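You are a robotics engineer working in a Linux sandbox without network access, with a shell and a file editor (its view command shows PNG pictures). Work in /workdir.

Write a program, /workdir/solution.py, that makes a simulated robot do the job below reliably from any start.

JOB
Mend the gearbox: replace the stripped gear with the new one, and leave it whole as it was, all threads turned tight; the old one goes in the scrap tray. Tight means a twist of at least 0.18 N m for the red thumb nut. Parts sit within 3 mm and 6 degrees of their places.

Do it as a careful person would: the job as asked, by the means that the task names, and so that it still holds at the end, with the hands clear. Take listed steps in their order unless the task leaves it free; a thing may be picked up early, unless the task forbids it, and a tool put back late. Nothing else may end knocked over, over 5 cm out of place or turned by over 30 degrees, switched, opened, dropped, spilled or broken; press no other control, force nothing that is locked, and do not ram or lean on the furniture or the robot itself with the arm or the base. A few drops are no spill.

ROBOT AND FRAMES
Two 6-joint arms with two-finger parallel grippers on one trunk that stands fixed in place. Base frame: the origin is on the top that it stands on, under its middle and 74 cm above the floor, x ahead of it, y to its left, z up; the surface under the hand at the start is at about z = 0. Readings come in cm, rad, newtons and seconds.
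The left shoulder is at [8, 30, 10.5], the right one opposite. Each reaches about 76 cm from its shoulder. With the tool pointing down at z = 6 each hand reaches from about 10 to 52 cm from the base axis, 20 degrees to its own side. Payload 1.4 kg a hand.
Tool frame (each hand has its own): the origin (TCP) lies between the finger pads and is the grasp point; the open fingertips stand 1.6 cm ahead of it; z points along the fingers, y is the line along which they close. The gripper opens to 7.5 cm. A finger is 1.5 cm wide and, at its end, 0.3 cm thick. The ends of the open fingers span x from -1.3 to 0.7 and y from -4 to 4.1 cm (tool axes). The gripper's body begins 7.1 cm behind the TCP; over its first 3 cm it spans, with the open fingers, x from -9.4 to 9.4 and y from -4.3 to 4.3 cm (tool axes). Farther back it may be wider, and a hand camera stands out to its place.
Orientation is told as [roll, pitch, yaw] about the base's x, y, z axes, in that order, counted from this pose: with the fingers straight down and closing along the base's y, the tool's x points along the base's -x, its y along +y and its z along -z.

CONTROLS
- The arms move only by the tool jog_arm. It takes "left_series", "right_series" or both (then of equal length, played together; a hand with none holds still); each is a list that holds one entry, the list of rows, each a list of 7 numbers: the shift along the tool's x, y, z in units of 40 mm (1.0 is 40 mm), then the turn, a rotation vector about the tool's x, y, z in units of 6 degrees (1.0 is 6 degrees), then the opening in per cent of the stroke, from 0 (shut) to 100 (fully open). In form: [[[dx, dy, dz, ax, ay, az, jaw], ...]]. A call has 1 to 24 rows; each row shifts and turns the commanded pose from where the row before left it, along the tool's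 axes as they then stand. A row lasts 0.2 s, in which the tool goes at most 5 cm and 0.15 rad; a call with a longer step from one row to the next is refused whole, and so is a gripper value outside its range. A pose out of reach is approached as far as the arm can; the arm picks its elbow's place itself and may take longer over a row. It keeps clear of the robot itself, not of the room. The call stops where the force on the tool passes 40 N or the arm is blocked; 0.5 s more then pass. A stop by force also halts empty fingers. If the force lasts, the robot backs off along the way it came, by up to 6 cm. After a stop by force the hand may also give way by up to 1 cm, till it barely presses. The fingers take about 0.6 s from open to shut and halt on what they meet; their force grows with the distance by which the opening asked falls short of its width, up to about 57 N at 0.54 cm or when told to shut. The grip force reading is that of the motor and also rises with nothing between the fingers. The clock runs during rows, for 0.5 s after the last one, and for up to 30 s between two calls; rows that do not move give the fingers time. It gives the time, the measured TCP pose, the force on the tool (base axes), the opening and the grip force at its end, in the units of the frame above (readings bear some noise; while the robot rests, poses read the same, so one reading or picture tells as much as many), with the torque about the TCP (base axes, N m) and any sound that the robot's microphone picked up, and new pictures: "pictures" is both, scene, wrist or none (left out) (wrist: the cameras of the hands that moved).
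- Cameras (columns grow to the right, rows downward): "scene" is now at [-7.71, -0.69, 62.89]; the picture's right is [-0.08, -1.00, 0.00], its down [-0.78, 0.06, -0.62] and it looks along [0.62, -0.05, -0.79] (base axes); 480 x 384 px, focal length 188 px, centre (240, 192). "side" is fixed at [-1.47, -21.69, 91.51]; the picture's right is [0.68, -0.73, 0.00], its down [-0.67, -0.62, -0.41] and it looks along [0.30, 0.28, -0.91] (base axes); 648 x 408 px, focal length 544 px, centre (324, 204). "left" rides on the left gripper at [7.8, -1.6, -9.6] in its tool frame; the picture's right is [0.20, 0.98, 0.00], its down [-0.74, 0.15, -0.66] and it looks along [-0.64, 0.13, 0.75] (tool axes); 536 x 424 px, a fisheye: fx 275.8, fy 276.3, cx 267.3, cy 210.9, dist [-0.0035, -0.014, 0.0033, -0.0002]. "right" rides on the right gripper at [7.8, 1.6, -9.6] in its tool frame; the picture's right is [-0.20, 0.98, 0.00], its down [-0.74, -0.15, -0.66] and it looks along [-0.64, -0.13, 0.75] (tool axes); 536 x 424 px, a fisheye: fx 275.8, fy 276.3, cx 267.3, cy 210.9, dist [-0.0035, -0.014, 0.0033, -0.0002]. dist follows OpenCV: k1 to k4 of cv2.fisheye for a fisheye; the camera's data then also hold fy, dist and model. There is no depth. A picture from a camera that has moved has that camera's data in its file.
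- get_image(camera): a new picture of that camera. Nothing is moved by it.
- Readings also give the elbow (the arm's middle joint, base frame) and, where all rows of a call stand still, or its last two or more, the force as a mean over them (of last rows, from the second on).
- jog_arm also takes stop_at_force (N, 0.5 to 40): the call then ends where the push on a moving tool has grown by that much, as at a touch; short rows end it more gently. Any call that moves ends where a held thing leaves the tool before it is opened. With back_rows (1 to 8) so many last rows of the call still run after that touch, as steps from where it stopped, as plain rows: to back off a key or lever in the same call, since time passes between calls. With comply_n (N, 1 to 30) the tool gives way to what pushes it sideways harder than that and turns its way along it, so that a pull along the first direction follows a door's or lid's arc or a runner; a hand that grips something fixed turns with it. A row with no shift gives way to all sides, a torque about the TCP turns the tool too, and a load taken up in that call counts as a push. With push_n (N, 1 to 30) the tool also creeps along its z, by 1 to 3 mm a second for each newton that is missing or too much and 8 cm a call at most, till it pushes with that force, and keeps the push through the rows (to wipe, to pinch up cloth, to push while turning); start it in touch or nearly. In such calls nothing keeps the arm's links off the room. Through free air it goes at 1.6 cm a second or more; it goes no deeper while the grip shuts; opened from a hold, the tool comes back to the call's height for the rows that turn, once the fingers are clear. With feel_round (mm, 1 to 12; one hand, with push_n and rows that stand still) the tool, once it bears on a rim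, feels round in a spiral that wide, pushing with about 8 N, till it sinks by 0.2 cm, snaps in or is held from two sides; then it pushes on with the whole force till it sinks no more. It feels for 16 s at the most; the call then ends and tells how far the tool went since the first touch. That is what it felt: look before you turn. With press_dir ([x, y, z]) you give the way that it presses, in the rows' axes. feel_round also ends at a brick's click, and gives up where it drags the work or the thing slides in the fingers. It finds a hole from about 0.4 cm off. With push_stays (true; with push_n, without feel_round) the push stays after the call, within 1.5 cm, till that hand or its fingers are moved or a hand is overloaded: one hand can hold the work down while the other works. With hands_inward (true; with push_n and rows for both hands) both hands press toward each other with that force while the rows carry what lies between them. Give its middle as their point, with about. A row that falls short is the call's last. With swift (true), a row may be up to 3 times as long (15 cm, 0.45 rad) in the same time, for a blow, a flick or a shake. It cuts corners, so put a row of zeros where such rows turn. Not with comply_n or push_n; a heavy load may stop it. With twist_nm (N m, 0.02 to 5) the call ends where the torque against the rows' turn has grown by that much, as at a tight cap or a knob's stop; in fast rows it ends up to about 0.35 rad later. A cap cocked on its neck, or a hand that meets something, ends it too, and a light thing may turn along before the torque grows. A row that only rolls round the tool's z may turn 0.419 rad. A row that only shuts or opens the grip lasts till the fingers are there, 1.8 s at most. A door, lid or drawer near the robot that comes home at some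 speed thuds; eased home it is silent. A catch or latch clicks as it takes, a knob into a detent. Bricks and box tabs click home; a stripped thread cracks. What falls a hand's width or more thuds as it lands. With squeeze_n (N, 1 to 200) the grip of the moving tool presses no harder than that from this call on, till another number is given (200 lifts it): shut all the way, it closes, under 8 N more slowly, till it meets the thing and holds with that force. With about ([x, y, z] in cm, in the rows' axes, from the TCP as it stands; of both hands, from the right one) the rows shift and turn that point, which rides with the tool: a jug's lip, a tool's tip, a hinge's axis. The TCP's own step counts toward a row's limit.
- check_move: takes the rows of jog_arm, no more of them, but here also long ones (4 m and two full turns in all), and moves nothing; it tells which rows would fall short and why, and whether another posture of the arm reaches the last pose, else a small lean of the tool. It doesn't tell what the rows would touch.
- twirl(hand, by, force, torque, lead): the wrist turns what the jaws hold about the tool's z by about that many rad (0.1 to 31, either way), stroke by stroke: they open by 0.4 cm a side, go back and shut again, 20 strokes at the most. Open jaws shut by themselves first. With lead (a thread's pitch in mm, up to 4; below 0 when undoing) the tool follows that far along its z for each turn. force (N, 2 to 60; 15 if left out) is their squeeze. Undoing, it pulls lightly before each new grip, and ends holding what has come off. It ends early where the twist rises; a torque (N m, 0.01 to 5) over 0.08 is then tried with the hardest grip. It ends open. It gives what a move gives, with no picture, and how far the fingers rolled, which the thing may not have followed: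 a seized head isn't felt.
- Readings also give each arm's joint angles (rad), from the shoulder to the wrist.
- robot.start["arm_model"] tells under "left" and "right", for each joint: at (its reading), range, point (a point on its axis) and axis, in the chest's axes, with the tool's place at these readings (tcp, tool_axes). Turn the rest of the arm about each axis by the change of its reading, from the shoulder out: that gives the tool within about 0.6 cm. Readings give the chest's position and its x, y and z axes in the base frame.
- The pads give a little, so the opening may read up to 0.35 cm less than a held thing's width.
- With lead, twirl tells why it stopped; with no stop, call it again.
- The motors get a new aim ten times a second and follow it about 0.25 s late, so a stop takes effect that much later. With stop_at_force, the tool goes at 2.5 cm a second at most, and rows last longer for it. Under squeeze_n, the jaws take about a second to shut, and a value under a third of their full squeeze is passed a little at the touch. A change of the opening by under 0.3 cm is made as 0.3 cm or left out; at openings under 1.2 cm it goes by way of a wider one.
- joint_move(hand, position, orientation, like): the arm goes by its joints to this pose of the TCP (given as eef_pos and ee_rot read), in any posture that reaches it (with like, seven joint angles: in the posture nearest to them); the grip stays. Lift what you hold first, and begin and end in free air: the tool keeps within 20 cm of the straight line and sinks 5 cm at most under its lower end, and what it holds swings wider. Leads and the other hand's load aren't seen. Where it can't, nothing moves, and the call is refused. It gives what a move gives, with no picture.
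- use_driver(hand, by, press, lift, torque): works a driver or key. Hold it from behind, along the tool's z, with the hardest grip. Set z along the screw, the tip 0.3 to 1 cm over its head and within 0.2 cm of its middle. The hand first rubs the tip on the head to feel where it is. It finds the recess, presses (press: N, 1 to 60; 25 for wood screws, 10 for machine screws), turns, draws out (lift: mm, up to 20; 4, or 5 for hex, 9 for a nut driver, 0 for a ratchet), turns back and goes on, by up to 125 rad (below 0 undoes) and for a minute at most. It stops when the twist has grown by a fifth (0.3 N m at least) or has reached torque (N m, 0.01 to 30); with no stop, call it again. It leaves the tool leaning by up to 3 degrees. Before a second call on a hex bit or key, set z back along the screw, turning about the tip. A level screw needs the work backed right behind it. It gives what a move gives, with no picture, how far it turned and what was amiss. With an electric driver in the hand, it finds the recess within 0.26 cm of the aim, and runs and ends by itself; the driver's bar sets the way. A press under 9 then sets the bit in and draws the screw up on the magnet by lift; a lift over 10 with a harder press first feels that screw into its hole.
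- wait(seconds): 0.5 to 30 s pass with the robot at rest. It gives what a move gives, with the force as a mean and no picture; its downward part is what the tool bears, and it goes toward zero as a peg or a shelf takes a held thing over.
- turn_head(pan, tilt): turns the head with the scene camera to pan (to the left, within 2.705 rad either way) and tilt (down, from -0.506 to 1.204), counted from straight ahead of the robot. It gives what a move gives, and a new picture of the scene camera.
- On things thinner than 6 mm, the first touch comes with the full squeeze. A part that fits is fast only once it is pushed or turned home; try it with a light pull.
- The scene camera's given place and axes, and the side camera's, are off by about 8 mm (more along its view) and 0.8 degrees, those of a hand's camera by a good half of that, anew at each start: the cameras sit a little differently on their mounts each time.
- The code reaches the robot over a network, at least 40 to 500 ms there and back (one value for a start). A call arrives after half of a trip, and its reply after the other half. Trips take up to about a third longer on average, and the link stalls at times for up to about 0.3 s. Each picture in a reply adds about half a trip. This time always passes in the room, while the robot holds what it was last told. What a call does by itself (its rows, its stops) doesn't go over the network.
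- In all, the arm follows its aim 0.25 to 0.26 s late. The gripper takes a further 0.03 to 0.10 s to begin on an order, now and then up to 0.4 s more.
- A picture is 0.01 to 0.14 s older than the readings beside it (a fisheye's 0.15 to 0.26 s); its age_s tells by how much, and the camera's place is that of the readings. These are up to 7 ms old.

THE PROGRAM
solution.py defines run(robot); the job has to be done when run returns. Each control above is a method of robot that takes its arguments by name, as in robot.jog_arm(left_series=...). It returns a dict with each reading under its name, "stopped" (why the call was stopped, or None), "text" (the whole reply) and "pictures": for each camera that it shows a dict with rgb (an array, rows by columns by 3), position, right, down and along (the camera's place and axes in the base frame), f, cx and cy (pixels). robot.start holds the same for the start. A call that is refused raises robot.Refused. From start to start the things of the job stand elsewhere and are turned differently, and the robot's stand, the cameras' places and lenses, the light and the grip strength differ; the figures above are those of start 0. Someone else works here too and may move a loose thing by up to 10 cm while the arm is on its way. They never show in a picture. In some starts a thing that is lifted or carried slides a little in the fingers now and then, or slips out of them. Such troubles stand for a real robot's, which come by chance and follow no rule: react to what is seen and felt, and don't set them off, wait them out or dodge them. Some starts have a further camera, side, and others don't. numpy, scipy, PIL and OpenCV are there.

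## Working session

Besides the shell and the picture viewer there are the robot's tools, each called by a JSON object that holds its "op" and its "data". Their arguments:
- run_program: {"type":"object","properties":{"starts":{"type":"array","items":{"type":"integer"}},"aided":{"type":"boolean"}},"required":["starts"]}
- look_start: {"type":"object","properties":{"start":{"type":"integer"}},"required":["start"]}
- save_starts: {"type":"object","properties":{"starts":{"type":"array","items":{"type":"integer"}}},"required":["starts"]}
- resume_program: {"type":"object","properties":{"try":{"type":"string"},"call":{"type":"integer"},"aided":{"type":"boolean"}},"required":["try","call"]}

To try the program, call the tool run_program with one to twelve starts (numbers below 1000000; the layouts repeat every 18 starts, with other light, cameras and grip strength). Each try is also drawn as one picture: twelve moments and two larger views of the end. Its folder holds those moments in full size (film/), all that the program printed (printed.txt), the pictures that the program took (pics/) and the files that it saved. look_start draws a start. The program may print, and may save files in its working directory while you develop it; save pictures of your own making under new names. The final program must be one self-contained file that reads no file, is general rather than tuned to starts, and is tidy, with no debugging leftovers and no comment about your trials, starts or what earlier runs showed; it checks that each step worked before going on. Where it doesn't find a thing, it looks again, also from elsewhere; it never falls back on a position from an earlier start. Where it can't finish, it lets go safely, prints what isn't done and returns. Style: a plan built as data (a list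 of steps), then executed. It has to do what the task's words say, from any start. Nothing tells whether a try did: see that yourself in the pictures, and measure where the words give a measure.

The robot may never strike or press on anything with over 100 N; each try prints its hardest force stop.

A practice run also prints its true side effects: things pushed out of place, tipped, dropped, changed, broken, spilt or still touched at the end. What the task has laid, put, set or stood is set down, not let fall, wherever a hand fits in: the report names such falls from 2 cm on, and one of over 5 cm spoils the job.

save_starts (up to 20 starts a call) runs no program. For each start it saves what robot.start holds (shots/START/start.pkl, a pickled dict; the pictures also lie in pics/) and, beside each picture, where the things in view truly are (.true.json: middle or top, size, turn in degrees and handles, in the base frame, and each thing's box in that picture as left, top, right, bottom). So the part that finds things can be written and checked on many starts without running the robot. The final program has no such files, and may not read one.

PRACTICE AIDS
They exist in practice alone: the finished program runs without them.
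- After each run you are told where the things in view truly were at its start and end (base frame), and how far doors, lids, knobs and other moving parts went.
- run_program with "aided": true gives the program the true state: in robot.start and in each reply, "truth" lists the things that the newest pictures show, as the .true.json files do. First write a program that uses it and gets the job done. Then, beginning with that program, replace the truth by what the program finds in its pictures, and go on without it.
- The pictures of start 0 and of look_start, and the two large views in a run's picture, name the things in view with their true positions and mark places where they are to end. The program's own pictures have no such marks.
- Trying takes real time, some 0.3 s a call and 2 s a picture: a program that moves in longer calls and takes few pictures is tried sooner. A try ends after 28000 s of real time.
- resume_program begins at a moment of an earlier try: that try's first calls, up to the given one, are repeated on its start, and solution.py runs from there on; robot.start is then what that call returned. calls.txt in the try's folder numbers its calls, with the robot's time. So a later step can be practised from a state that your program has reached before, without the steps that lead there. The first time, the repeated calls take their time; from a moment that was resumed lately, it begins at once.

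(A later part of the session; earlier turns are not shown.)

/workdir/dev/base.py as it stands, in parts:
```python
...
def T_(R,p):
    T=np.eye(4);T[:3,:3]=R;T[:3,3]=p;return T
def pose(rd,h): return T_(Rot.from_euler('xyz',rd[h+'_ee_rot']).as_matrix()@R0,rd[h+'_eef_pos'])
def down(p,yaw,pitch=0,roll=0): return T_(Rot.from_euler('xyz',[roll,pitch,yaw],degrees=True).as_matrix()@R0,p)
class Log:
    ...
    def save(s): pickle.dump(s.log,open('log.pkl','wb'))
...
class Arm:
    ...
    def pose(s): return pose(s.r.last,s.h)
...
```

```bash
cd /workdir/runs/003_start0; ls . pics film | head -80; head -52 printed.txt | cut -c1-260; head -20 calls.txt | cut -c1-200
```

```text
.:
calls.txt
film
film.png
log.pkl
pics
printed.txt
solution.py

film:
00_0s.png
01_18s.png
02_37s.png
03_60s.png
04_77s.png
05_95s.png
06_112s.png
07_133s.png
08_158s.png
09_196s.png
10_230s.png
11_263s.png

pics:
000_left.json
000_left.png
000_right.json
000_right.png
000_scene.json
000_scene.png
000_side.json
000_side.png
005_right.json
005_right.png
008_right.json
008_right.png
012_right.json
012_right.png
016_right.json
016_right.png
019_right.json
019_right.png
023_right.json
023_right.png
027_right.json
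027_right.png
118_right.json
118_right.png
121_right.json
121_right.png
123_right.json
123_right.png
125_right.json
125_right.png
130_left.json
130_left.png
134_left.json
134_left.png
137_left.json
137_left.png
141_left.json
141_left.png
144_left.json
144_left.png
148_left.json
148_left.png
151_left.json
151_left.png
236_left.json
236_left.png
238_left.json
238_left.png
240_left.json
240_left.png
242_left.json
242_left.png
<class 'list'> [{'name': 'gearbox case', 'centre': [20.2, 0.3, 3.2], 'size': [21.6, 11.2, 6.4], 'yaw': -89.0, 'tilt': 0, 'foot_top_z': [0.0, 6.4]}, {'name': 'small gear', 'centre': [20.1, 5.1, 3.9], 'size': [3.2, 3.1, 2.4], 'yaw': -89.0, 'tilt': 0, 'foot_top_z
right (array([ 2.04, -0.39, -4.36]), array([-0.31, -0.01, -0.5 ])) [0.5, -0.5, 0.4] [0.972, 0.168, 0.0, 1.677, 1.3, 1.573, -0.241]
    (array([ 2.06, -0.34, -4.37]), array([-0.2 , -0.05, -0.39]))
STOP stopped in row 3 (right hand): the force on the tool passed its limit at 40 N (the readings are from after the stop); the commanded pose is now the measured one
right (array([ 2.61,  0.01, -2.47]), array([ 0.55, -0.43, -5.2 ])) [-0.4, -0.1, 1.1] [0.991, 0.166, 0.0, 1.841, 1.122, 1.571, -0.489]
    (array([ 2.62,  0.01, -2.47]), array([ 0.55, -0.43, -5.2 ]))
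right (array([ 3.02, -0.62, -2.44]), array([-0.28,  0.18, -4.97])) [-1.5, -4.1, -1.1] [1.093, 0.443, 0.0, 1.438, 1.267, 1.571, -0.389]
    (array([ 3.03, -0.58, -2.43]), array([-0.16,  0.18, -4.97]))
right (array([ 3.23,  0.05, -2.84]), array([-0.08,  0.15, -4.68])) [1.7, 1.9, -0.7] [0.983, 0.456, 0.0, 1.436, 1.253, 1.569, 0.543]
    (array([ 3.3 ,  0.  , -2.84]), array([-0.15,  0.05, -4.9 ]))
right (array([ 3.47, -1.87, -4.14]), array([ 11.91,  -6.9 , -40.87])) [-0.5, -2.0, -1.0] [1.042, 0.656, 0.0, 1.084, 1.524, 1.585, 0.195]
    (array([ 3.47, -1.87, -4.13]), array([ 11.91,  -6.9 , -40.87]))
right (array([ 0.58, -3.74, -5.07]), array([ 10.43,  -7.05, -39.53])) [1.3, 0.6, 1.1] [0.756, 0.45, 0.0, 1.482, 1.346, 1.332, 0.623]
    (array([ 0.56, -3.79, -5.09]), array([ 10.37,  -6.95, -39.53]))
right (array([ 2.15, -3.74, -3.64]), array([ 11.16,  -9.57, -40.1 ])) [2.8, -4.5, 6.7] [0.85, 0.014, 0.0, 1.991, 0.901, 1.655, 1.543]
    (array([ 2.14, -3.74, -3.65]), array([ 11.16,  -9.57, -40.1 ]))
taken
(array([ 2.34,  1.63, -4.48]), array([ 18.44, -11.8 , -44.19]))
0 [20.3 -3.7 13. ] [22.55, -2.07, 8.52] (array([ 2.25,  1.63, -4.48]), array([ 18.41, -11.83, -44.09])) [5.8, 0.6, 2.7] [1.04, 0.038, 0.0, 1.944, 0.817, 1.723, 0.571]
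0 [20.4 -3.7 13. ] [22.58, -2.08, 8.52] (array([ 2.18,  1.62, -4.48]), array([ 18.47, -11.83, -43.86])) [4.8, 0.7, 3.3] [1.04, 0.038, 0.0, 1.944, 0.817, 1.723, 0.567]
0 [20.5 -3.7 13. ] [22.59, -2.08, 8.52] (array([ 2.09,  1.62, -4.48]), array([ 18.48, -11.81, -43.74])) [4.8, 1.8, 3.3] [1.04, 0.038, 0.0, 1.944, 0.815, 1.723, 0.565]
0 [20.6 -3.7 13. ] [22.61, -2.09, 8.53] (array([ 2.01,  1.61, -4.47]), array([ 18.41, -11.88, -43.71])) [4.3, 1.7, 3.2] [1.04, 0.038, 0.0, 1.944, 0.817, 1.723, 0.564]
0 [20.7 -3.7 13. ] [22.62, -2.07, 8.54] (array([ 1.92,  1.63, -4.46]), array([ 18.51, -11.94, -43.59])) [4.2, 1.9, 3.1] [1.04, 0.038, 0.0, 1.944, 0.815, 1.723, 0.562]
0 [20.8 -3.7 13. ] [22.65, -2.08, 8.54] (array([ 1.85,  1.62, -4.46]), array([ 18.52, -11.91, -43.42])) [4.9, 2.5, 4.1] [1.04, 0.038, 0.0, 1.946, 0.813, 1.723, 0.557]
0 [20.7 -3.7 13. ] [22.64, -2.07, 8.53] (array([ 1.94,  1.63, -4.47]), array([ 18.52, -11.91, -43.42])) [4.4, 1.5, 2.7] [1.04, 0.038, 0.0, 1.946, 0.813, 1.723, 0.559]
0 [20.6 -3.7 13. ] [22.62, -2.06, 8.53] (array([ 2.02,  1.64, -4.47]), array([ 18.53, -11.89, -43.3 ])) [5.1, 0.7, 1.7] [1.04, 0.038, 0.0, 1.946, 0.813, 1.723, 0.559]
0 [20.5 -3.7 13. ] [22.62, -2.06, 8.53] (array([ 2.12,  1.64, -4.47]), array([ 18.53, -11.89, -43.3 ])) [4.6, 0.5, 2.4] [1.04, 0.038, 0.0, 1.946, 0.813, 1.723, 0.559]
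0 [20.4 -3.7 13. ] [22.61, -2.05, 8.53] (array([ 2.21,  1.65, -4.47]), array([ 18.53, -11.89, -43.3 ])) [5.7, 0.9, 2.9] [1.04, 0.038, 0.0, 1.944, 0.813, 1.723, 0.559]
0 [20.3 -3.7 13. ] [22.6, -2.04, 8.54] (array([ 2.3 ,  1.66, -4.46]), array([ 18.45, -11.98, -43.32])) [6.2, -1.3, 2.9] [1.042, 0.038, 0.0, 1.946, 0.813, 1.724, 0.559]
0 [20.2 -3.7 13. ] [22.6, -2.04, 8.54] (array([ 2.4 ,  1.66, -4.46]), array([ 18.54, -12.06, -43.32])) [5.7, -0.4, 3.2] [1.042, 0.038, 0.0, 1.944, 0.813, 1.724, 0.559]
0 [20.1 -3.7 13. ] [22.57, -2.0, 8.55] (array([ 2.47,  1.7 , -4.45]), array([ 18.52, -12.25, -43.23])) [5.9, -0.9, 4.0] [1.045, 0.038, 0.0, 1.944, 0.815, 1.728, 0.56]
0 [20.  -3.7 13. ] [22.57, -2.0, 8.55] (array([ 2.57,  1.7 , -4.45]), array([ 18.45, -12.31, -43.14])) [6.1, -2.2, 2.9] [1.045, 0.038, 0.0, 1.944, 0.815, 1.731, 0.56]
0 [19.9 -3.7 13. ] [22.56, -2.0, 8.56] (array([ 2.66,  1.7 , -4.44]), array([ 18.51, -12.52, -43.14])) [5.5, -1.4, 3.8] [1.047, 0.038, 0.0, 1.944, 0.815, 1.735, 0.562]
0 [19.8 -3.7 13. ] [22.55, -1.99, 8.58] (array([ 2.75,  1.71, -4.42]), array([ 18.4 , -12.81, -43.19])) [5.4, -1.6, 3.1] [1.052, 0.038, 0.0, 1.944, 0.817, 1.742, 0.565]
0 [19.7 -3.7 13. ] [22.53, -1.99, 8.59] (array([ 2.83,  1.71, -4.41]), array([ 18.36, -12.96, -43.32])) [6.4, -1.3, 3.7] [1.054, 0.037, 0.0, 1.944, 0.817, 1.745, 0.567]
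0 [19.6 -3.7 13. ] [22.53, -1.99, 8.6] (array([ 2.93,  1.71, -4.4 ]), array([ 18.33, -13.17, -43.35])) [6.2, -2.1, 3.2] [1.056, 0.038, 0.0, 1.943, 0.819, 1.747, 0.569]
0 [19.7 -3.7 13. ] [22.53, -1.99, 8.6] (array([ 2.83,  1.71, -4.4 ]), array([ 18.33, -13.16, -43.29])) [7.5, -1.8, 2.6] [1.056, 0.038, 0.0, 1.943, 0.819, 1.749, 0.569]
0 [19.8 -3.7 13. ] [22.54, -2.0, 8.6] (array([ 2.74,  1.7 , -4.4 ]), array([ 18.33, -13.16, -43.29])) [6.3, -0.8, 1.8] [1.056, 0.038, 0.0, 1.943, 0.819, 1.749, 0.567]
0 [19.9 -3.7 13. ] [22.55, -2.0, 8.6] (array([ 2.65,  1.7 , -4.4 ]), array([ 18.33, -13.16, -43.29])) [6.0, -0.7, 3.2] [1.054, 0.038, 0.0, 1.943, 0.819, 1.749, 0.567]
0 [20.  -3.7 13. ] [22.55, -2.01, 8.6] (array([ 2.55,  1.69, -4.4 ]), array([ 18.33, -13.16, -43.29])) [6.8, -0.1, 3.2] [1.054, 0.038, 0.0, 1.943, 0.819, 1.749, 0.567]
0 [20.1 -3.7 13. ] [22.57, -2.02, 8.6] (array([ 2.47,  1.68, -4.4 ]), array([ 18.33, -13.16, -43.29])) [4.7, 0.7, 3.5] [1.054, 0.038, 0.0, 1.943, 0.819, 1.749, 0.567]
0 [20.2 -3.7 13. ] [22.57, -2.02, 8.6] (array([ 2.37,  1.68, -4.4 ]), array([ 18.33, -13.16, -43.29])) [5.0, 0.4, 2.4] [1.054, 0.038, 0.0, 1.943, 0.819, 1.749, 0.567]
1 [20.2 -3.6 13. ] [22.58, -2.01, 8.59] (array([ 2.38,  1.59, -4.41]), array([ 18.33, -13.17, -43.35])) [5.0, 0.0, 3.6] [1.054, 0.038, 0.0, 1.943, 0.819, 1.747, 0.567]
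1 [20.2 -3.5 13. ] [22.59, -2.01, 8.58] (array([ 2.39,  1.49, -4.42]), array([ 18.28, -13.05, -43.35])) [4.8, -0.7, 2.2] [1.052, 0.038, 0.0, 1.943, 0.819, 1.747, 0.567]
1 [20.2 -3.4 13. ] [22.6, -2.01, 8.58] (array([ 2.4 ,  1.39, -4.42]), array([ 18.24, -13.  , -43.29])) [3.5, -0.9, 1.8] [1.051, 0.04, 0.0, 1.941, 0.819, 1.744, 0.565]
1 [20.2 -3.3 13. ] [22.59, -2.0, 8.58] (array([ 2.39,  1.3 , -4.42]), array([ 18.04, -12.86, -43.21])) [3.2, -1.9, 2.6] [1.052, 0.044, 0.0, 1.937, 0.824, 1.744, 0.564]
1 [20.2 -3.2 13. ] [22.62, -1.98, 8.59] (array([ 2.42,  1.22, -4.41]), array([ 17.95, -12.85, -42.89])) [4.1, -0.5, 2.4] [1.051, 0.045, 0.0, 1.934, 0.826, 1.742, 0.559]
1 [20.2 -3.1 13. ] [22.66, -1.99, 8.59] (array([ 2.46,  1.11, -4.41]), array([ 17.63, -12.86, -42.9 ])) [3.5, -0.9, 2.3] [1.051, 0.051, 0.0, 1.927, 0.833, 1.742, 0.559]
1 [20.2 -3.2 13. ] [22.66, -1.98, 8.6] (array([ 2.46,  1.22, -4.4 ]), array([ 17.7 , -12.78, -42.93])) [4.8, 0.5, 2.4] [1.051, 0.051, 0.0, 1.927, 0.831, 1.742, 0.559]
1 [20.2 -3.3 13. ] [22.66, -1.98, 8.6] (array([ 2.46,  1.32, -4.4 ]), array([ 17.7 , -12.78, -42.93])) [4.6, -1.0, 3.0] [1.051, 0.051, 0.0, 1.927, 0.831, 1.742, 0.559]
1 [20.2 -3.4 13. ] [22.66, -1.97, 8.6] (array([ 2.46,  1.43, -4.4 ]), array([ 17.79, -12.86, -42.92])) [4.6, 1.0, 5.0] [1.051, 0.049, 0.0, 1.927, 0.831, 1.742, 0.559]
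1 [20.2 -3.5 13. ] [22.65, -1.97, 8.6] (array([ 2.45,  1.53, -4.4 ]), array([ 17.79, -12.86, -42.92])) [5.4, 1.3, 5.2] [1.051, 0.049, 0.0, 1.929, 0.829, 1.742, 0.559]
1 1.4 s jog_arm
2 4.5 s jog_arm
3 6.0 s wait
4 6.4 s get_image
5 8.4 s jog_arm
6 9.8 s wait
7 10.3 s get_image
8 12.1 s jog_arm
9 13.6 s wait
10 14.0 s get_image
11 17.0 s jog_arm
12 18.5 s wait
13 18.9 s get_image
14 21.1 s jog_arm
15 22.6 s wait
16 23.0 s get_image
17 25.6 s jog_arm
18 27.1 s wait
19 27.5 s get_image
20 30.3 s jog_arm
```

View /workdir/runs/003_start0/film.png

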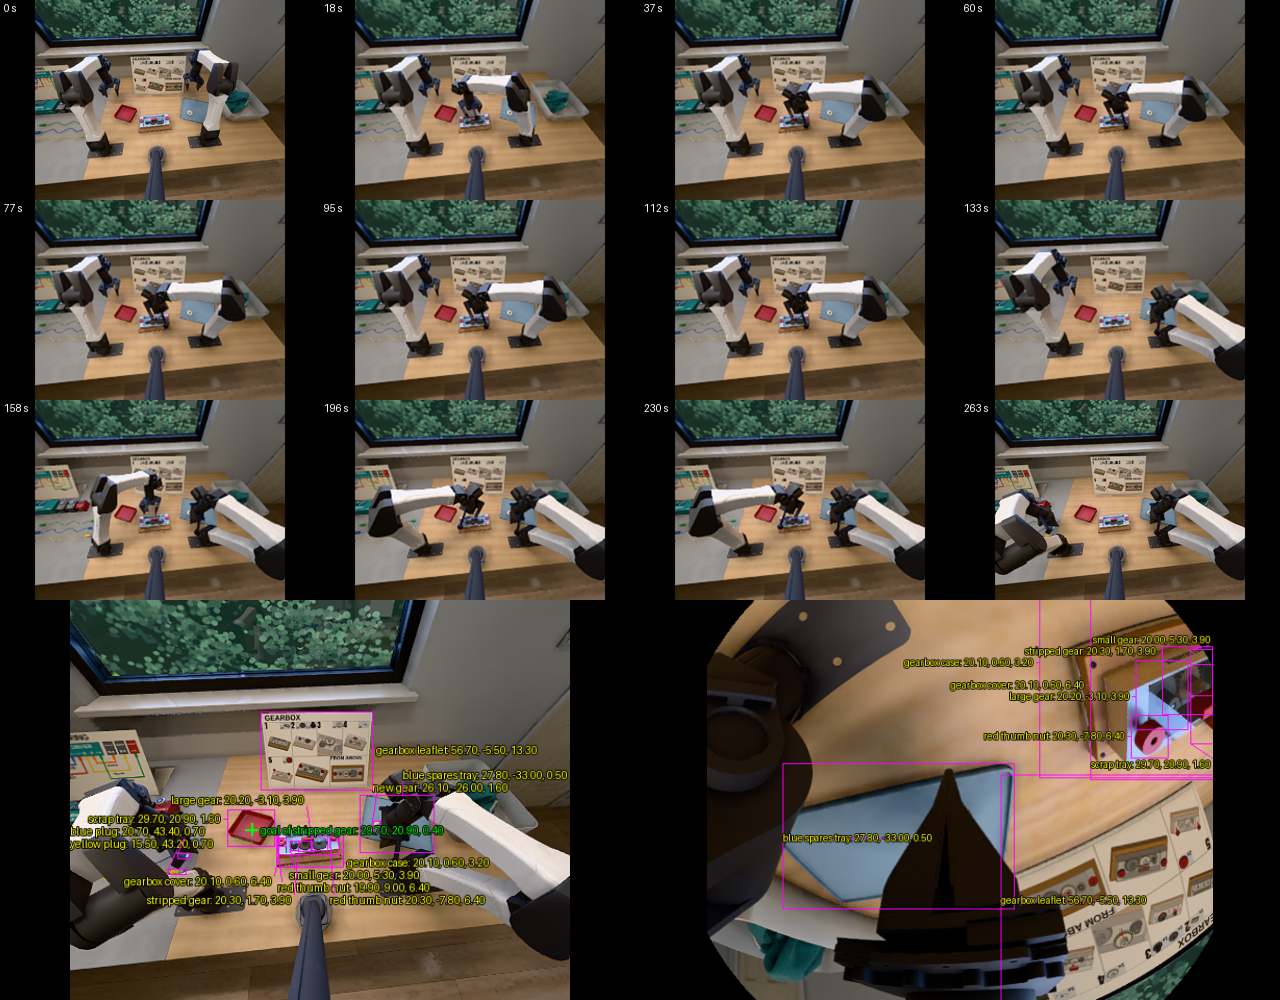

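```bash
cd /workdir/runs/003_start0; python3 -c "
import pickle
L=pickle.load(open('log.pkl','rb'))
for i in (1,2,5,14,17):
    n,k,o=L[i]
    print(i,n,len(k['right_series'][0]),o['stopped'],[l for l in o['text'].split('\n') if not l.startswith(('left_','chest','head','right_f','right_g','right_el','right_w'))])
print(L[4][2].keys(), L[4][2]['pictures']['right'].keys())
print(L[2][2].keys())
"; python3 -c "
from PIL import Image
im=Image.new('RGB',(536*3,424*2))
for i,n in enumerate(['005_right','008_right','012_right','016_right','023_right','027_right']):
    im.paste(Image.open(f'pics/{n}.png'),((i%3)*536,(i//3)*424))
im.save('/workdir/dev/v.png')"
```

```text
1 jog_arm 4 None ['time_s: 1.4', 'right_eef_pos: [37.18, -29.58, 15.14]', 'right_ee_rot: [0.006, 0.042, 0.0]', 'right_joint angles: [0.009, 0.375, 0.0, 1.281, 1.527, 1.566, 0.009]', 'right hand out of reach, approached as far as the arm can: row 3 (row 3: joint 4 at its end (1 is at the shoulder); short by 2.6 cm and 0.0 rad)', "right joints allow a turn about the tool's z of: [2.094, -2.094]"]
2 jog_arm 11 None ['time_s: 4.5', 'right_eef_pos: [22.24, -8.09, 11.64]', 'right_ee_rot: [-0.002, 0.005, 1.213]', 'right_joint angles: [0.972, 0.168, 0.0, 1.677, 1.3, 1.573, -0.241]', "right joints allow a turn about the tool's z of: [2.443, -1.92]"]
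5 jog_arm 3 stopped in row 3 (right hand): the force on the tool passed its limit at 40 N (the readings are from after the stop); the commanded pose is now the measured one ['time_s: 8.4', 'right_eef_pos: [22.81, -8.09, 7.53]', 'right_ee_rot: [-0.007, -0.01, 1.48]', 'right_joint angles: [0.991, 0.166, 0.0, 1.841, 1.122, 1.571, -0.489]', "right joints allow a turn about the tool's z of: [2.618, -1.571]", 'stops so far: 1, the hardest at 40 N', 'stopped in row 3 (right hand): the force on the tool passed its limit at 40 N (the readings are from after the stop); the commanded pose is now the measured one']
14 jog_arm 10 None ['time_s: 21.1', 'right_eef_pos: [23.67, 1.43, 9.86]', 'right_ee_rot: [-0.039, 0.117, 0.845]', 'right_joint angles: [1.042, 0.656, 0.0, 1.084, 1.524, 1.585, 0.195]', 'right hand out of reach, approached as far as the arm can: row 5 (row 5: joint 4 at its end (1 is at the shoulder); short by 0.5 cm and 0.105 rad)', "right joints allow a turn about the tool's z of: [1.92, -2.269]", 'stops so far: 1, the hardest at 40 N']
17 jog_arm 7 None ['time_s: 25.6', 'right_eef_pos: [24.78, -3.44, 8.93]', 'right_ee_rot: [0.113, 0.249, 0.131]', 'right_joint angles: [0.756, 0.45, 0.0, 1.482, 1.346, 1.332, 0.623]', "right joints allow a turn about the tool's z of: [1.396, -2.793]", 'stops so far: 1, the hardest at 40 N']
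dict_keys(['stopped', 'text', 'taken', 'truth', 'pictures']) dict_keys(['position', 'right', 'down', 'along', 'f', 'cx', 'cy', 'fy', 'dist', 'model', 'age_s', 'rgb'])
dict_keys(['stopped', 'text', 'time_s', 'left_eef_pos', 'left_ee_rot', 'left_force', 'left_ft_torque', 'left_width', 'left_grasp_force', 'left_joint angles', 'left_elbow', 'right_eef_pos', 'right_ee_rot', 'right_force', 'right_ft_torque', 'right_width', 'right_grasp_force', 'right_joint angles', 'right_elbow', "right joints allow a turn about the tool's z of", 'chest position', 'chest axes', 'head pan, tilt', 'truth', 'pictures'])
```

View /workdir/dev/v.png

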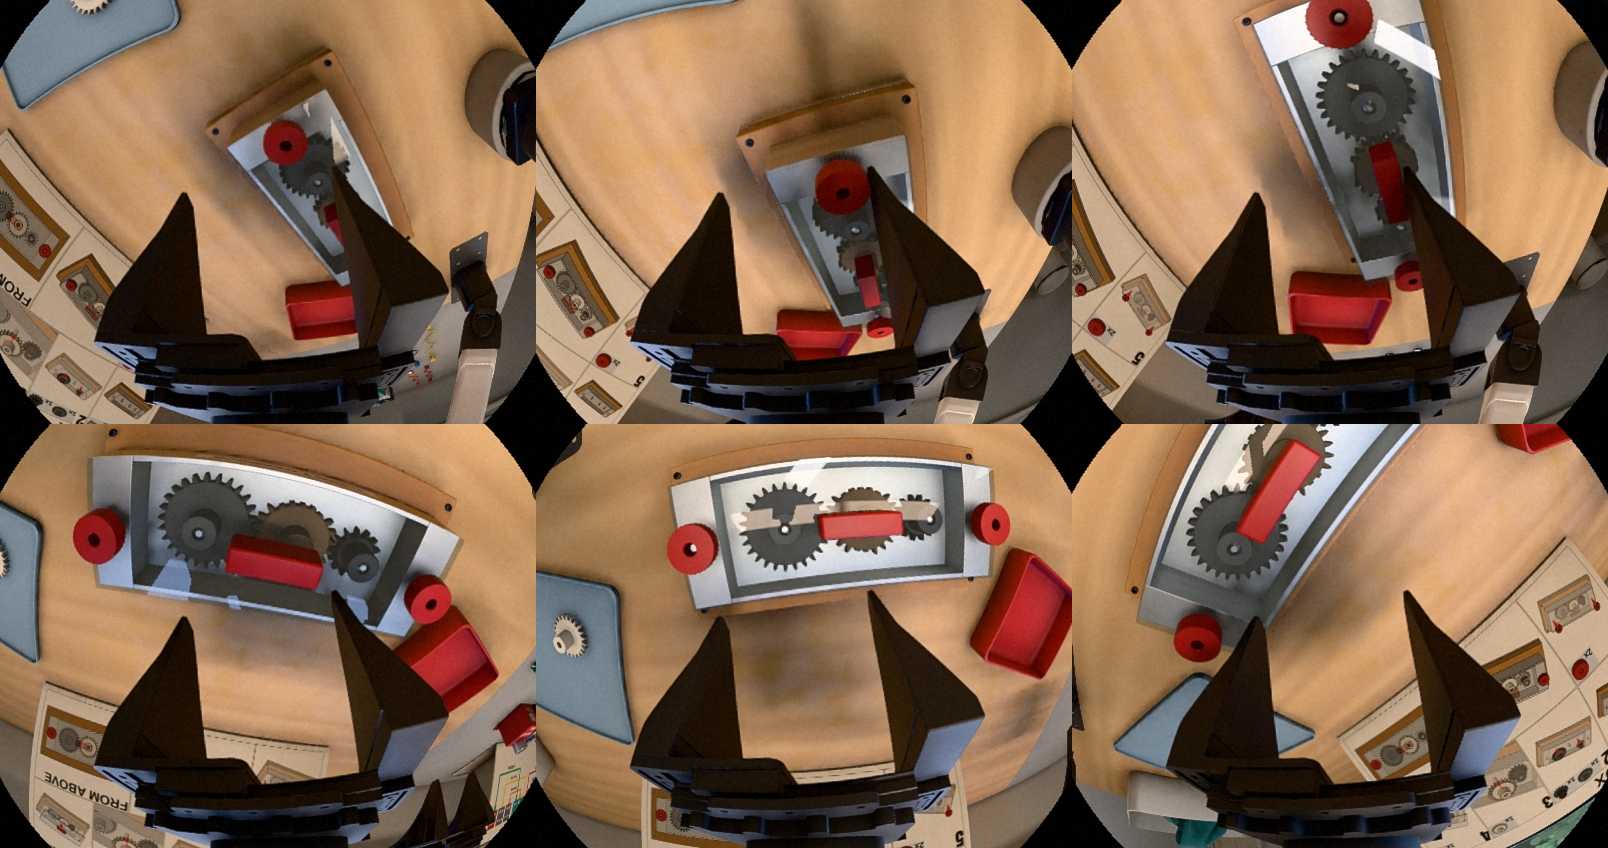

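```bash
cd /workdir; cat > dev/kin.py <<'E'
class Kin:
    def __init__(s,start,h):
        m=start['arm_model'][h];k=[0,1,3,4,5,6];s.k=k
        ch=np.array(start['chest position'])
        s.at=np.array(m['at'])[k];s.lim=np.array(m['range'])[k]
        s.pt=np.array(m['point'])[k]+ch;ax=np.array(m['axis'])[k];s.ax=ax/np.linalg.norm(ax,axis=1)[:,None]
        s.T0=T_(Rot.from_matrix(np.array(m['tool_axes']).T).as_matrix(),np.array(m['tcp'])+ch)
    def fk(s,q,jac=False):
        T=np.eye(4);P=[];A=[]
        for p,a,d in zip(s.pt,s.ax,q-s.at):
            P.append(T[:3,:3]@p+T[:3,3]);A.append(T[:3,:3]@a)
            R=Rot.from_rotvec(a*d).as_matrix();T=T@T_(R,p-R@p)
        T=T@s.T0
        if not jac: return T
        A=np.array(A);return T,np.vstack([np.cross(A,T[:3,3]-np.array(P)).T,A.T])
    def ik(s,B,q):
        q=np.array(q,float)
        for i in range(40):
            T,J=s.fk(q,True);e=np.r_[B[:3,3]-T[:3,3],Rot.from_matrix(B[:3,:3]@T[:3,:3].T).as_rotvec()]
            W=np.array([1,1,1,20,20,20.])
            if np.abs(e*W).max()<1e-5: return q
            JW=J*W[:,None];d=np.linalg.solve(JW.T@JW+1e-3*np.eye(6),JW.T@(e*W));q+=d*min(1,0.3/np.abs(d).max())
        return None
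    def q(s,rd,h): return np.array(rd[h+'_joint angles'])[s.k]
E
cat dev/base.py dev/kin.py > dev/lib.py; python3 -c "
import sys;sys.path.insert(0,'dev')
from lib import *
np.set_printoptions(precision=3,suppress=True,linewidth=200)
L=pickle.load(open('runs/003_start0/log.pkl','rb'))
for h in ('right','left'):
    K=Kin(L[0][2],h);E=[];D=[]
    for n,k,o in L:
        if h+'_eef_pos' in o:
            T=K.fk(K.q(o,h));P=pose(o,h);E.append(np.r_[T[:3,3]-P[:3,3],np.degrees(Rot.from_matrix(T[:3,:3]@P[:3,:3].T).as_rotvec())])
            D.append(K.ik(P,K.q(o,h))-K.q(o,h))
    E=np.array(E);print(E.mean(0),E.std(0),np.abs(E).max(0));D=np.array(D)*1000;print(D.mean(0),D.std(0),np.abs(D).max(0))
    print(K.lim.T)
    # reach map, tool down
    for z in (0,3,6,9,12,15,18):
        ok=[]
        for r in range(10,60):
            q=K.ik(down([6+r,-30 if h=='right' else 30,z],0),K.at)
            if q is not None and (q>K.lim[:,0]).all() and (q<K.lim[:,1]).all(): ok.append(r)
        print(z,ok[:1],ok[-1:],len(ok))
"
```

```text
[ 0.009  0.003  0.008 -0.033  0.01  -0.019] [0.02  0.023 0.021 0.057 0.056 0.04 ] [0.071 0.076 0.076 0.132 0.118 0.171]
[-0.794 -0.774  0.639 -0.291 -0.721 -0.966] [1.465 1.08  1.017 0.765 0.947 1.387] [4.44  3.001 3.486 2.322 2.878 3.331]
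[[-2.583 -1.536  0.035 -1.536  0.035 -2.059]
 [ 3.019  2.059  3.054  1.536  3.107  2.059]]
0 [10] [47] 38
3 [10] [46] 37
6 [10] [44] 35
9 [10] [42] 33
12 [10] [39] 30
15 [11] [34] 24
18 [22] [23] 2
[ 0.024  0.002  0.004 -0.022 -0.03  -0.012] [0.016 0.015 0.016 0.043 0.063 0.046] [0.063 0.052 0.051 0.115 0.15  0.178]
[ 0.417 -0.199  0.508  0.306  0.486  0.588] [0.564 0.819 0.921 1.133 0.769 0.703] [2.18  2.607 2.702 3.604 2.034 2.923]
[[-2.583 -1.536  0.035 -1.536  0.035 -2.059]
 [ 3.019  2.059  3.054  1.536  3.107  2.059]]
0 [10] [47] 38
3 [10] [46] 37
6 [10] [44] 35
9 [10] [42] 33
12 [10] [39] 30
15 [11] [34] 24
18 [22] [23] 2
```

```bash
cd /workdir/runs/003_start0; python3 -c "
from PIL import Image
im=Image.new('RGB',(1520,1400))
a=Image.open('pics/023_right.png').crop((110,0,490,200)).resize((1520,800),Image.BICUBIC)
b=Image.open('pics/008_right.png').crop((190,70,390,220)).resize((800,600),Image.BICUBIC)
c=Image.open('pics/012_right.png').crop((170,0,350,150)).resize((720,600),Image.BICUBIC)
im.paste(a,(0,0));im.paste(b,(0,800));im.paste(c,(800,800))
im.save('/workdir/dev/v.png')"
```

```text
(no output)
```

View /workdir/dev/v.png

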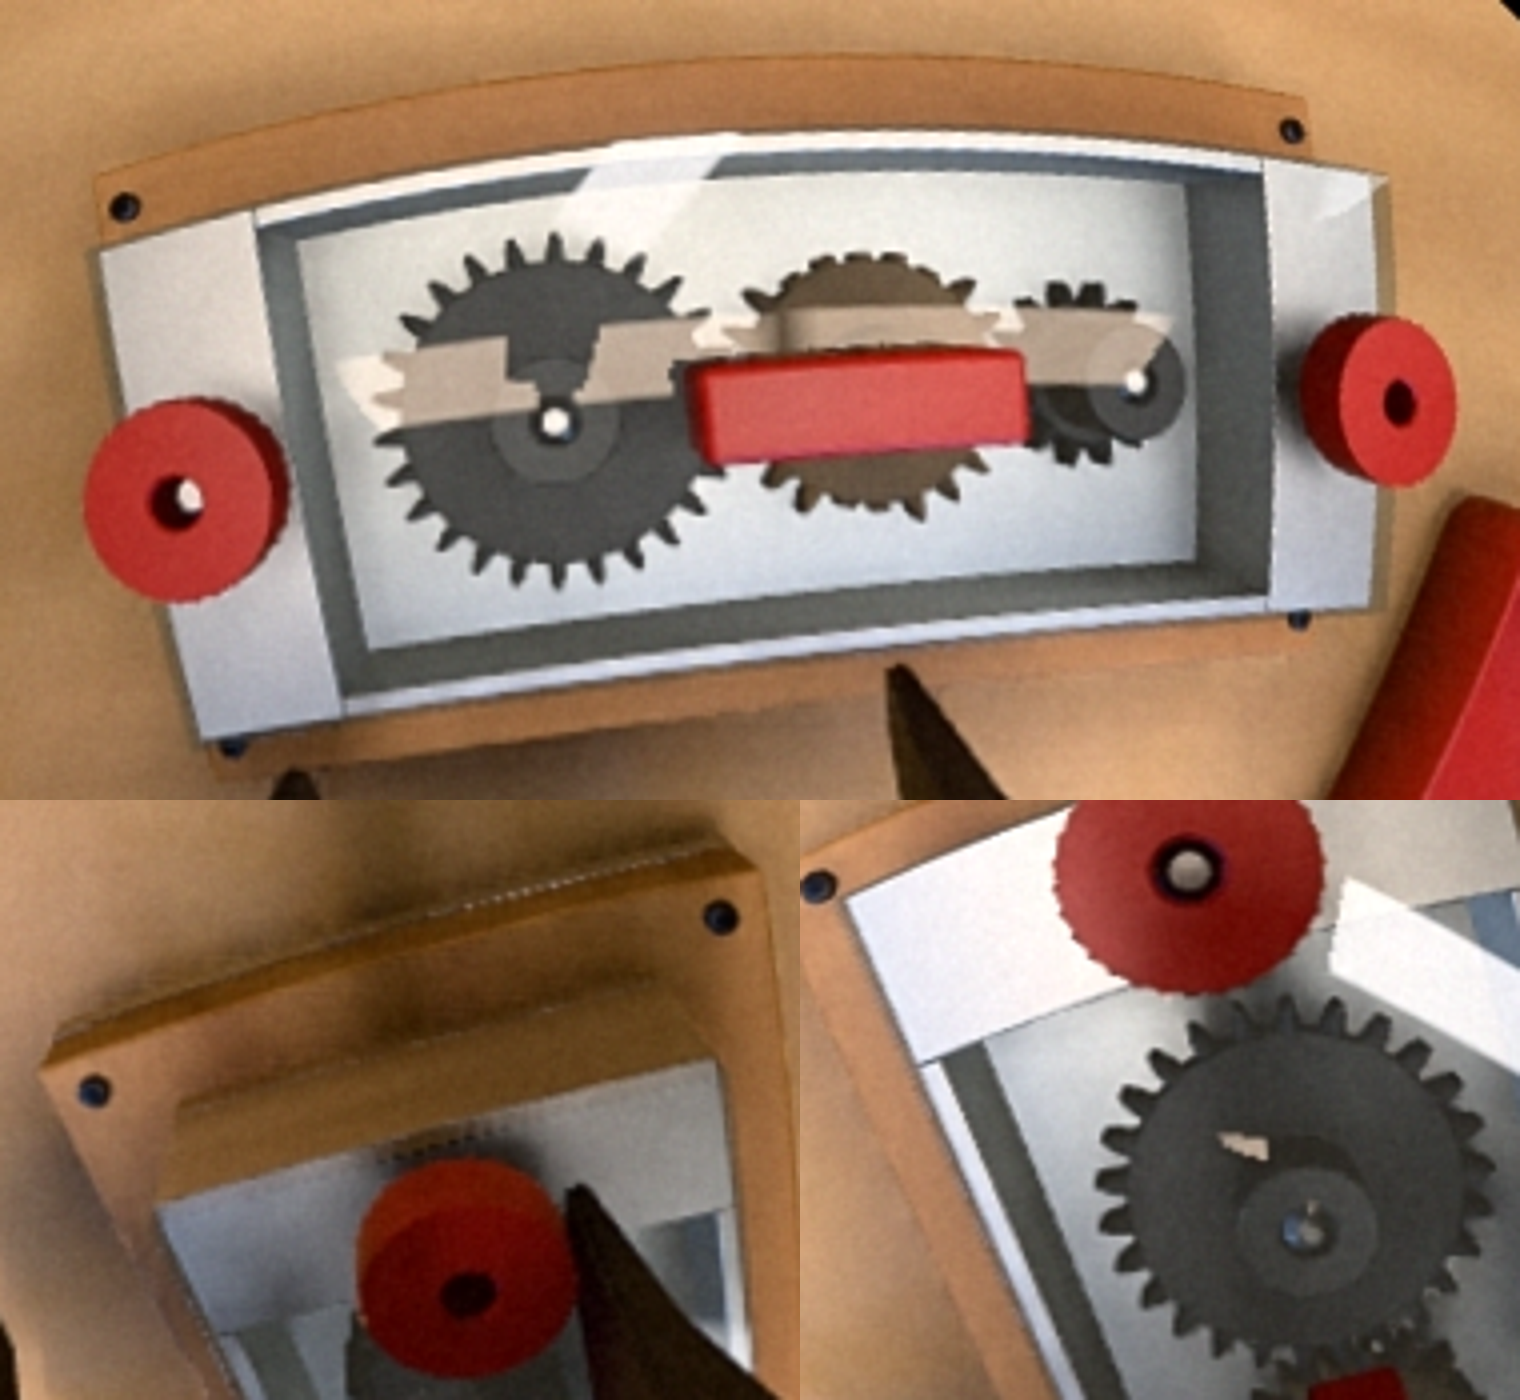

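```bash
cd /workdir; cat > dev/cam.py <<'E'
import cv2
def inv(T):
    return T_(T[:3,:3].T,-T[:3,:3].T@T[:3,3])
def app(T,P): return np.asarray(P)@T[:3,:3].T+T[:3,3]
def vec(v): return T_(Rot.from_rotvec(v[3:]).as_matrix(),v[:3])
def unvec(T): return np.r_[T[:3,3],Rot.from_matrix(T[:3,:3]).as_rotvec()]
class Pic:
    def __init__(s,p):
        s.rgb=p['rgb'];s.f=np.array([p['f'],p.get('fy',p['f'])]);s.c=np.array([p['cx'],p['cy']]);s.k=p.get('dist') if p.get('model')=='fisheye' else None
        s.T=T_(Rot.from_matrix(np.array([p['right'],p['down'],p['along']]).T).as_matrix(),p['position'])
    def proj(s,P):
        P=np.asarray(P,float)
        if s.k is None: return P[...,:2]/P[...,2:]*s.f+s.c
        r=np.maximum(np.hypot(P[...,0],P[...,1]),1e-9);t=np.arctan2(r,P[...,2]);t2=t*t
        d=t*(1+t2*(s.k[0]+t2*(s.k[1]+t2*(s.k[2]+t2*s.k[3]))))
        return P[...,:2]*(d/r)[...,None]*s.f+s.c
    def ray(s,uv):
        m=(np.asarray(uv,float)-s.c)/s.f
        if s.k is None:
            v=np.concatenate([m,np.ones_like(m[...,:1])],-1);return v/np.linalg.norm(v,axis=-1,keepdims=True)
        d=np.maximum(np.linalg.norm(m,axis=-1),1e-9);t=d.copy()
        for i in range(6):
            t2=t*t;t=d/(1+t2*(s.k[0]+t2*(s.k[1]+t2*(s.k[2]+t2*s.k[3]))))
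        return np.concatenate([m*(np.sin(t)/d)[...,None],np.cos(t)[...,None]],-1)
def G_(c,yaw): return T_(Rot.from_euler('z',yaw,degrees=True).as_matrix(),[c[0],c[1],0])
E
cat dev/base.py dev/kin.py dev/cam.py > dev/lib.py; cat > dev/ba0.py <<'E'
from lib import *
from scipy.optimize import least_squares
np.set_printoptions(precision=3,suppress=True,linewidth=200)
L=pickle.load(open('../runs/003_start0/log.pkl','rb'))
pics=[Pic(o['pictures']['right']) for n,k,o in L if n=='get_image' and 'right' in o['pictures']]
names='sx sy zp a b h a2 b2 zf zs'.split();x0=np.array([10,4.8,1.5,9.4,3.7,5.3,7.5,3.3,2.5,5.1])
def obs(d):
    sx,sy,zp,a,b,h,a2,b2,zf,zs=d
    A=[((125,207),(sx,-sy,zp)),((1292,130),(-sx,-sy,zp)),((232,745),(sx,sy,zp)),((1300,619),(-sx,sy,zp)),((101,253),(a,-b,h)),((200,738),(a,b,h)),((1372,175),(-a,-b,h)),((1371,606),(-a,b,h)),
    ((253,211),(a2,-b,h)),((345,716),(a2,b,h)),((1264,158),(-a2,-b,h)),((1267,611),(-a2,b,h)),((256,229),(a2,-b2,h)),((341,698),(a2,b2,h)),((1264,174),(-a2,-b2,h)),((1267,596),(-a2,b2,h)),
    ((298,241),(a2,-b2,zf)),((368,650),(a2,b2,zf)),((1185,183),(-a2,-b2,zf)),((1196,558),(-a2,b2,zf)),((178,501),(8.4,0,7.1)),((1399,401),(-8.4,0,7.1)),((555,421),(3.7,0,zs)),((1135,381),(-4.8,0,zs)),((94,177),(10.8,-5.6,zp)),((1307,98),(-10.8,-5.6,zp))]
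    B=[((93,291),(sx,sy,zp)),((720,117),(sx,-sy,zp)),((41,270),(10.8,5.6,zp)),((757,75),(10.8,-5.6,zp)),((62,230),(10.8,5.6,0)),((725,38),(10.8,-5.6,0)),((160,403),(a,b,h)),((716,260),(a,-b,h)),((180,305),(a,b,zp)),((655,178),(a,-b,zp)),((468,494),(8.4,0,7.1))]
    C=[((20,86),(sx,sy,zp)),((47,102),(a,b,h)),((122,266),(a2,b,h)),((143,258),(a2,b2,h)),((388,71),(8.4,0,6.4)),((505,432),(3.7,0,zs))]
    return [(5,(110,0),A),(1,(190,70),B),(2,(170,0),C)]
G=G_([20.2,0.3],-89)
def res(x):
    r=[]
    for j,(i,off,A) in enumerate(obs(x[:10])):
        T=vec(x[10+6*j:16+6*j])@inv(pics[i].T)@G
        r.append((pics[i].proj(app(T,[p for u,p in A]))-((np.array([u for u,p in A])+.5)/4-.5+off)).ravel())
    return np.concatenate(r)
s=least_squares(res,np.r_[x0,np.zeros(18)],loss='soft_l1',f_scale=0.5)
print(dict(zip(names,s.x[:10].round(2))));print(res(s.x).round(1));
for j in range(3): print(s.x[10+6*j:13+6*j],np.degrees(s.x[13+6*j:16+6*j]))
E
cd dev; python3 ba0.py
```

```text
{'sx': np.float64(10.31), 'sy': np.float64(4.86), 'zp': np.float64(2.14), 'a': np.float64(9.6), 'b': np.float64(3.67), 'h': np.float64(5.23), 'a2': np.float64(7.3), 'b2': np.float64(3.4), 'zf': np.float64(2.78), 'zs': np.float64(5.07)}
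[ 0.   0.1 -0.1 -0.   0.3 -0.2 -0.1  0.1 -0.4 -0.1  0.4  0.1 -0.4  0.2 -0.1 -0.2 -0.1 -0.3  0.  -0.4 -0.6 -0.2  0.5  0.  -0.2 -0.1  0.1 -0.2 -0.2 -0.1  0.7 -0.3  0.   0.2  0.4 -0.  -0.   0.4  0.1
  0.7 -0.4  0.5  0.2  0.5  0.1  0.  -0.   0.2 -0.1 -0.3  0.1 -0.1  0.2 -0.6  0.1 -0.2 -0.7  1.6  1.1  0.1  1.3 -1.2 -2.2  1.3 -1.4  1.2 -0.  -0.1  0.5 -0.  -0.5 -0.3  0.2 -0.1 -0.1  0.1  0.5 -0.6
 -0.2  0.1 -0.3 -0.1 -0.2  0.5  0.5 -0.2]
[-0.527  0.446 -0.014] [ 0.64   0.367 -0.19 ]
[-0.684 -0.254  0.108] [-2.835  0.726  0.329]
[-0.563  0.137  0.178] [-1.336  0.664 -0.244]
```

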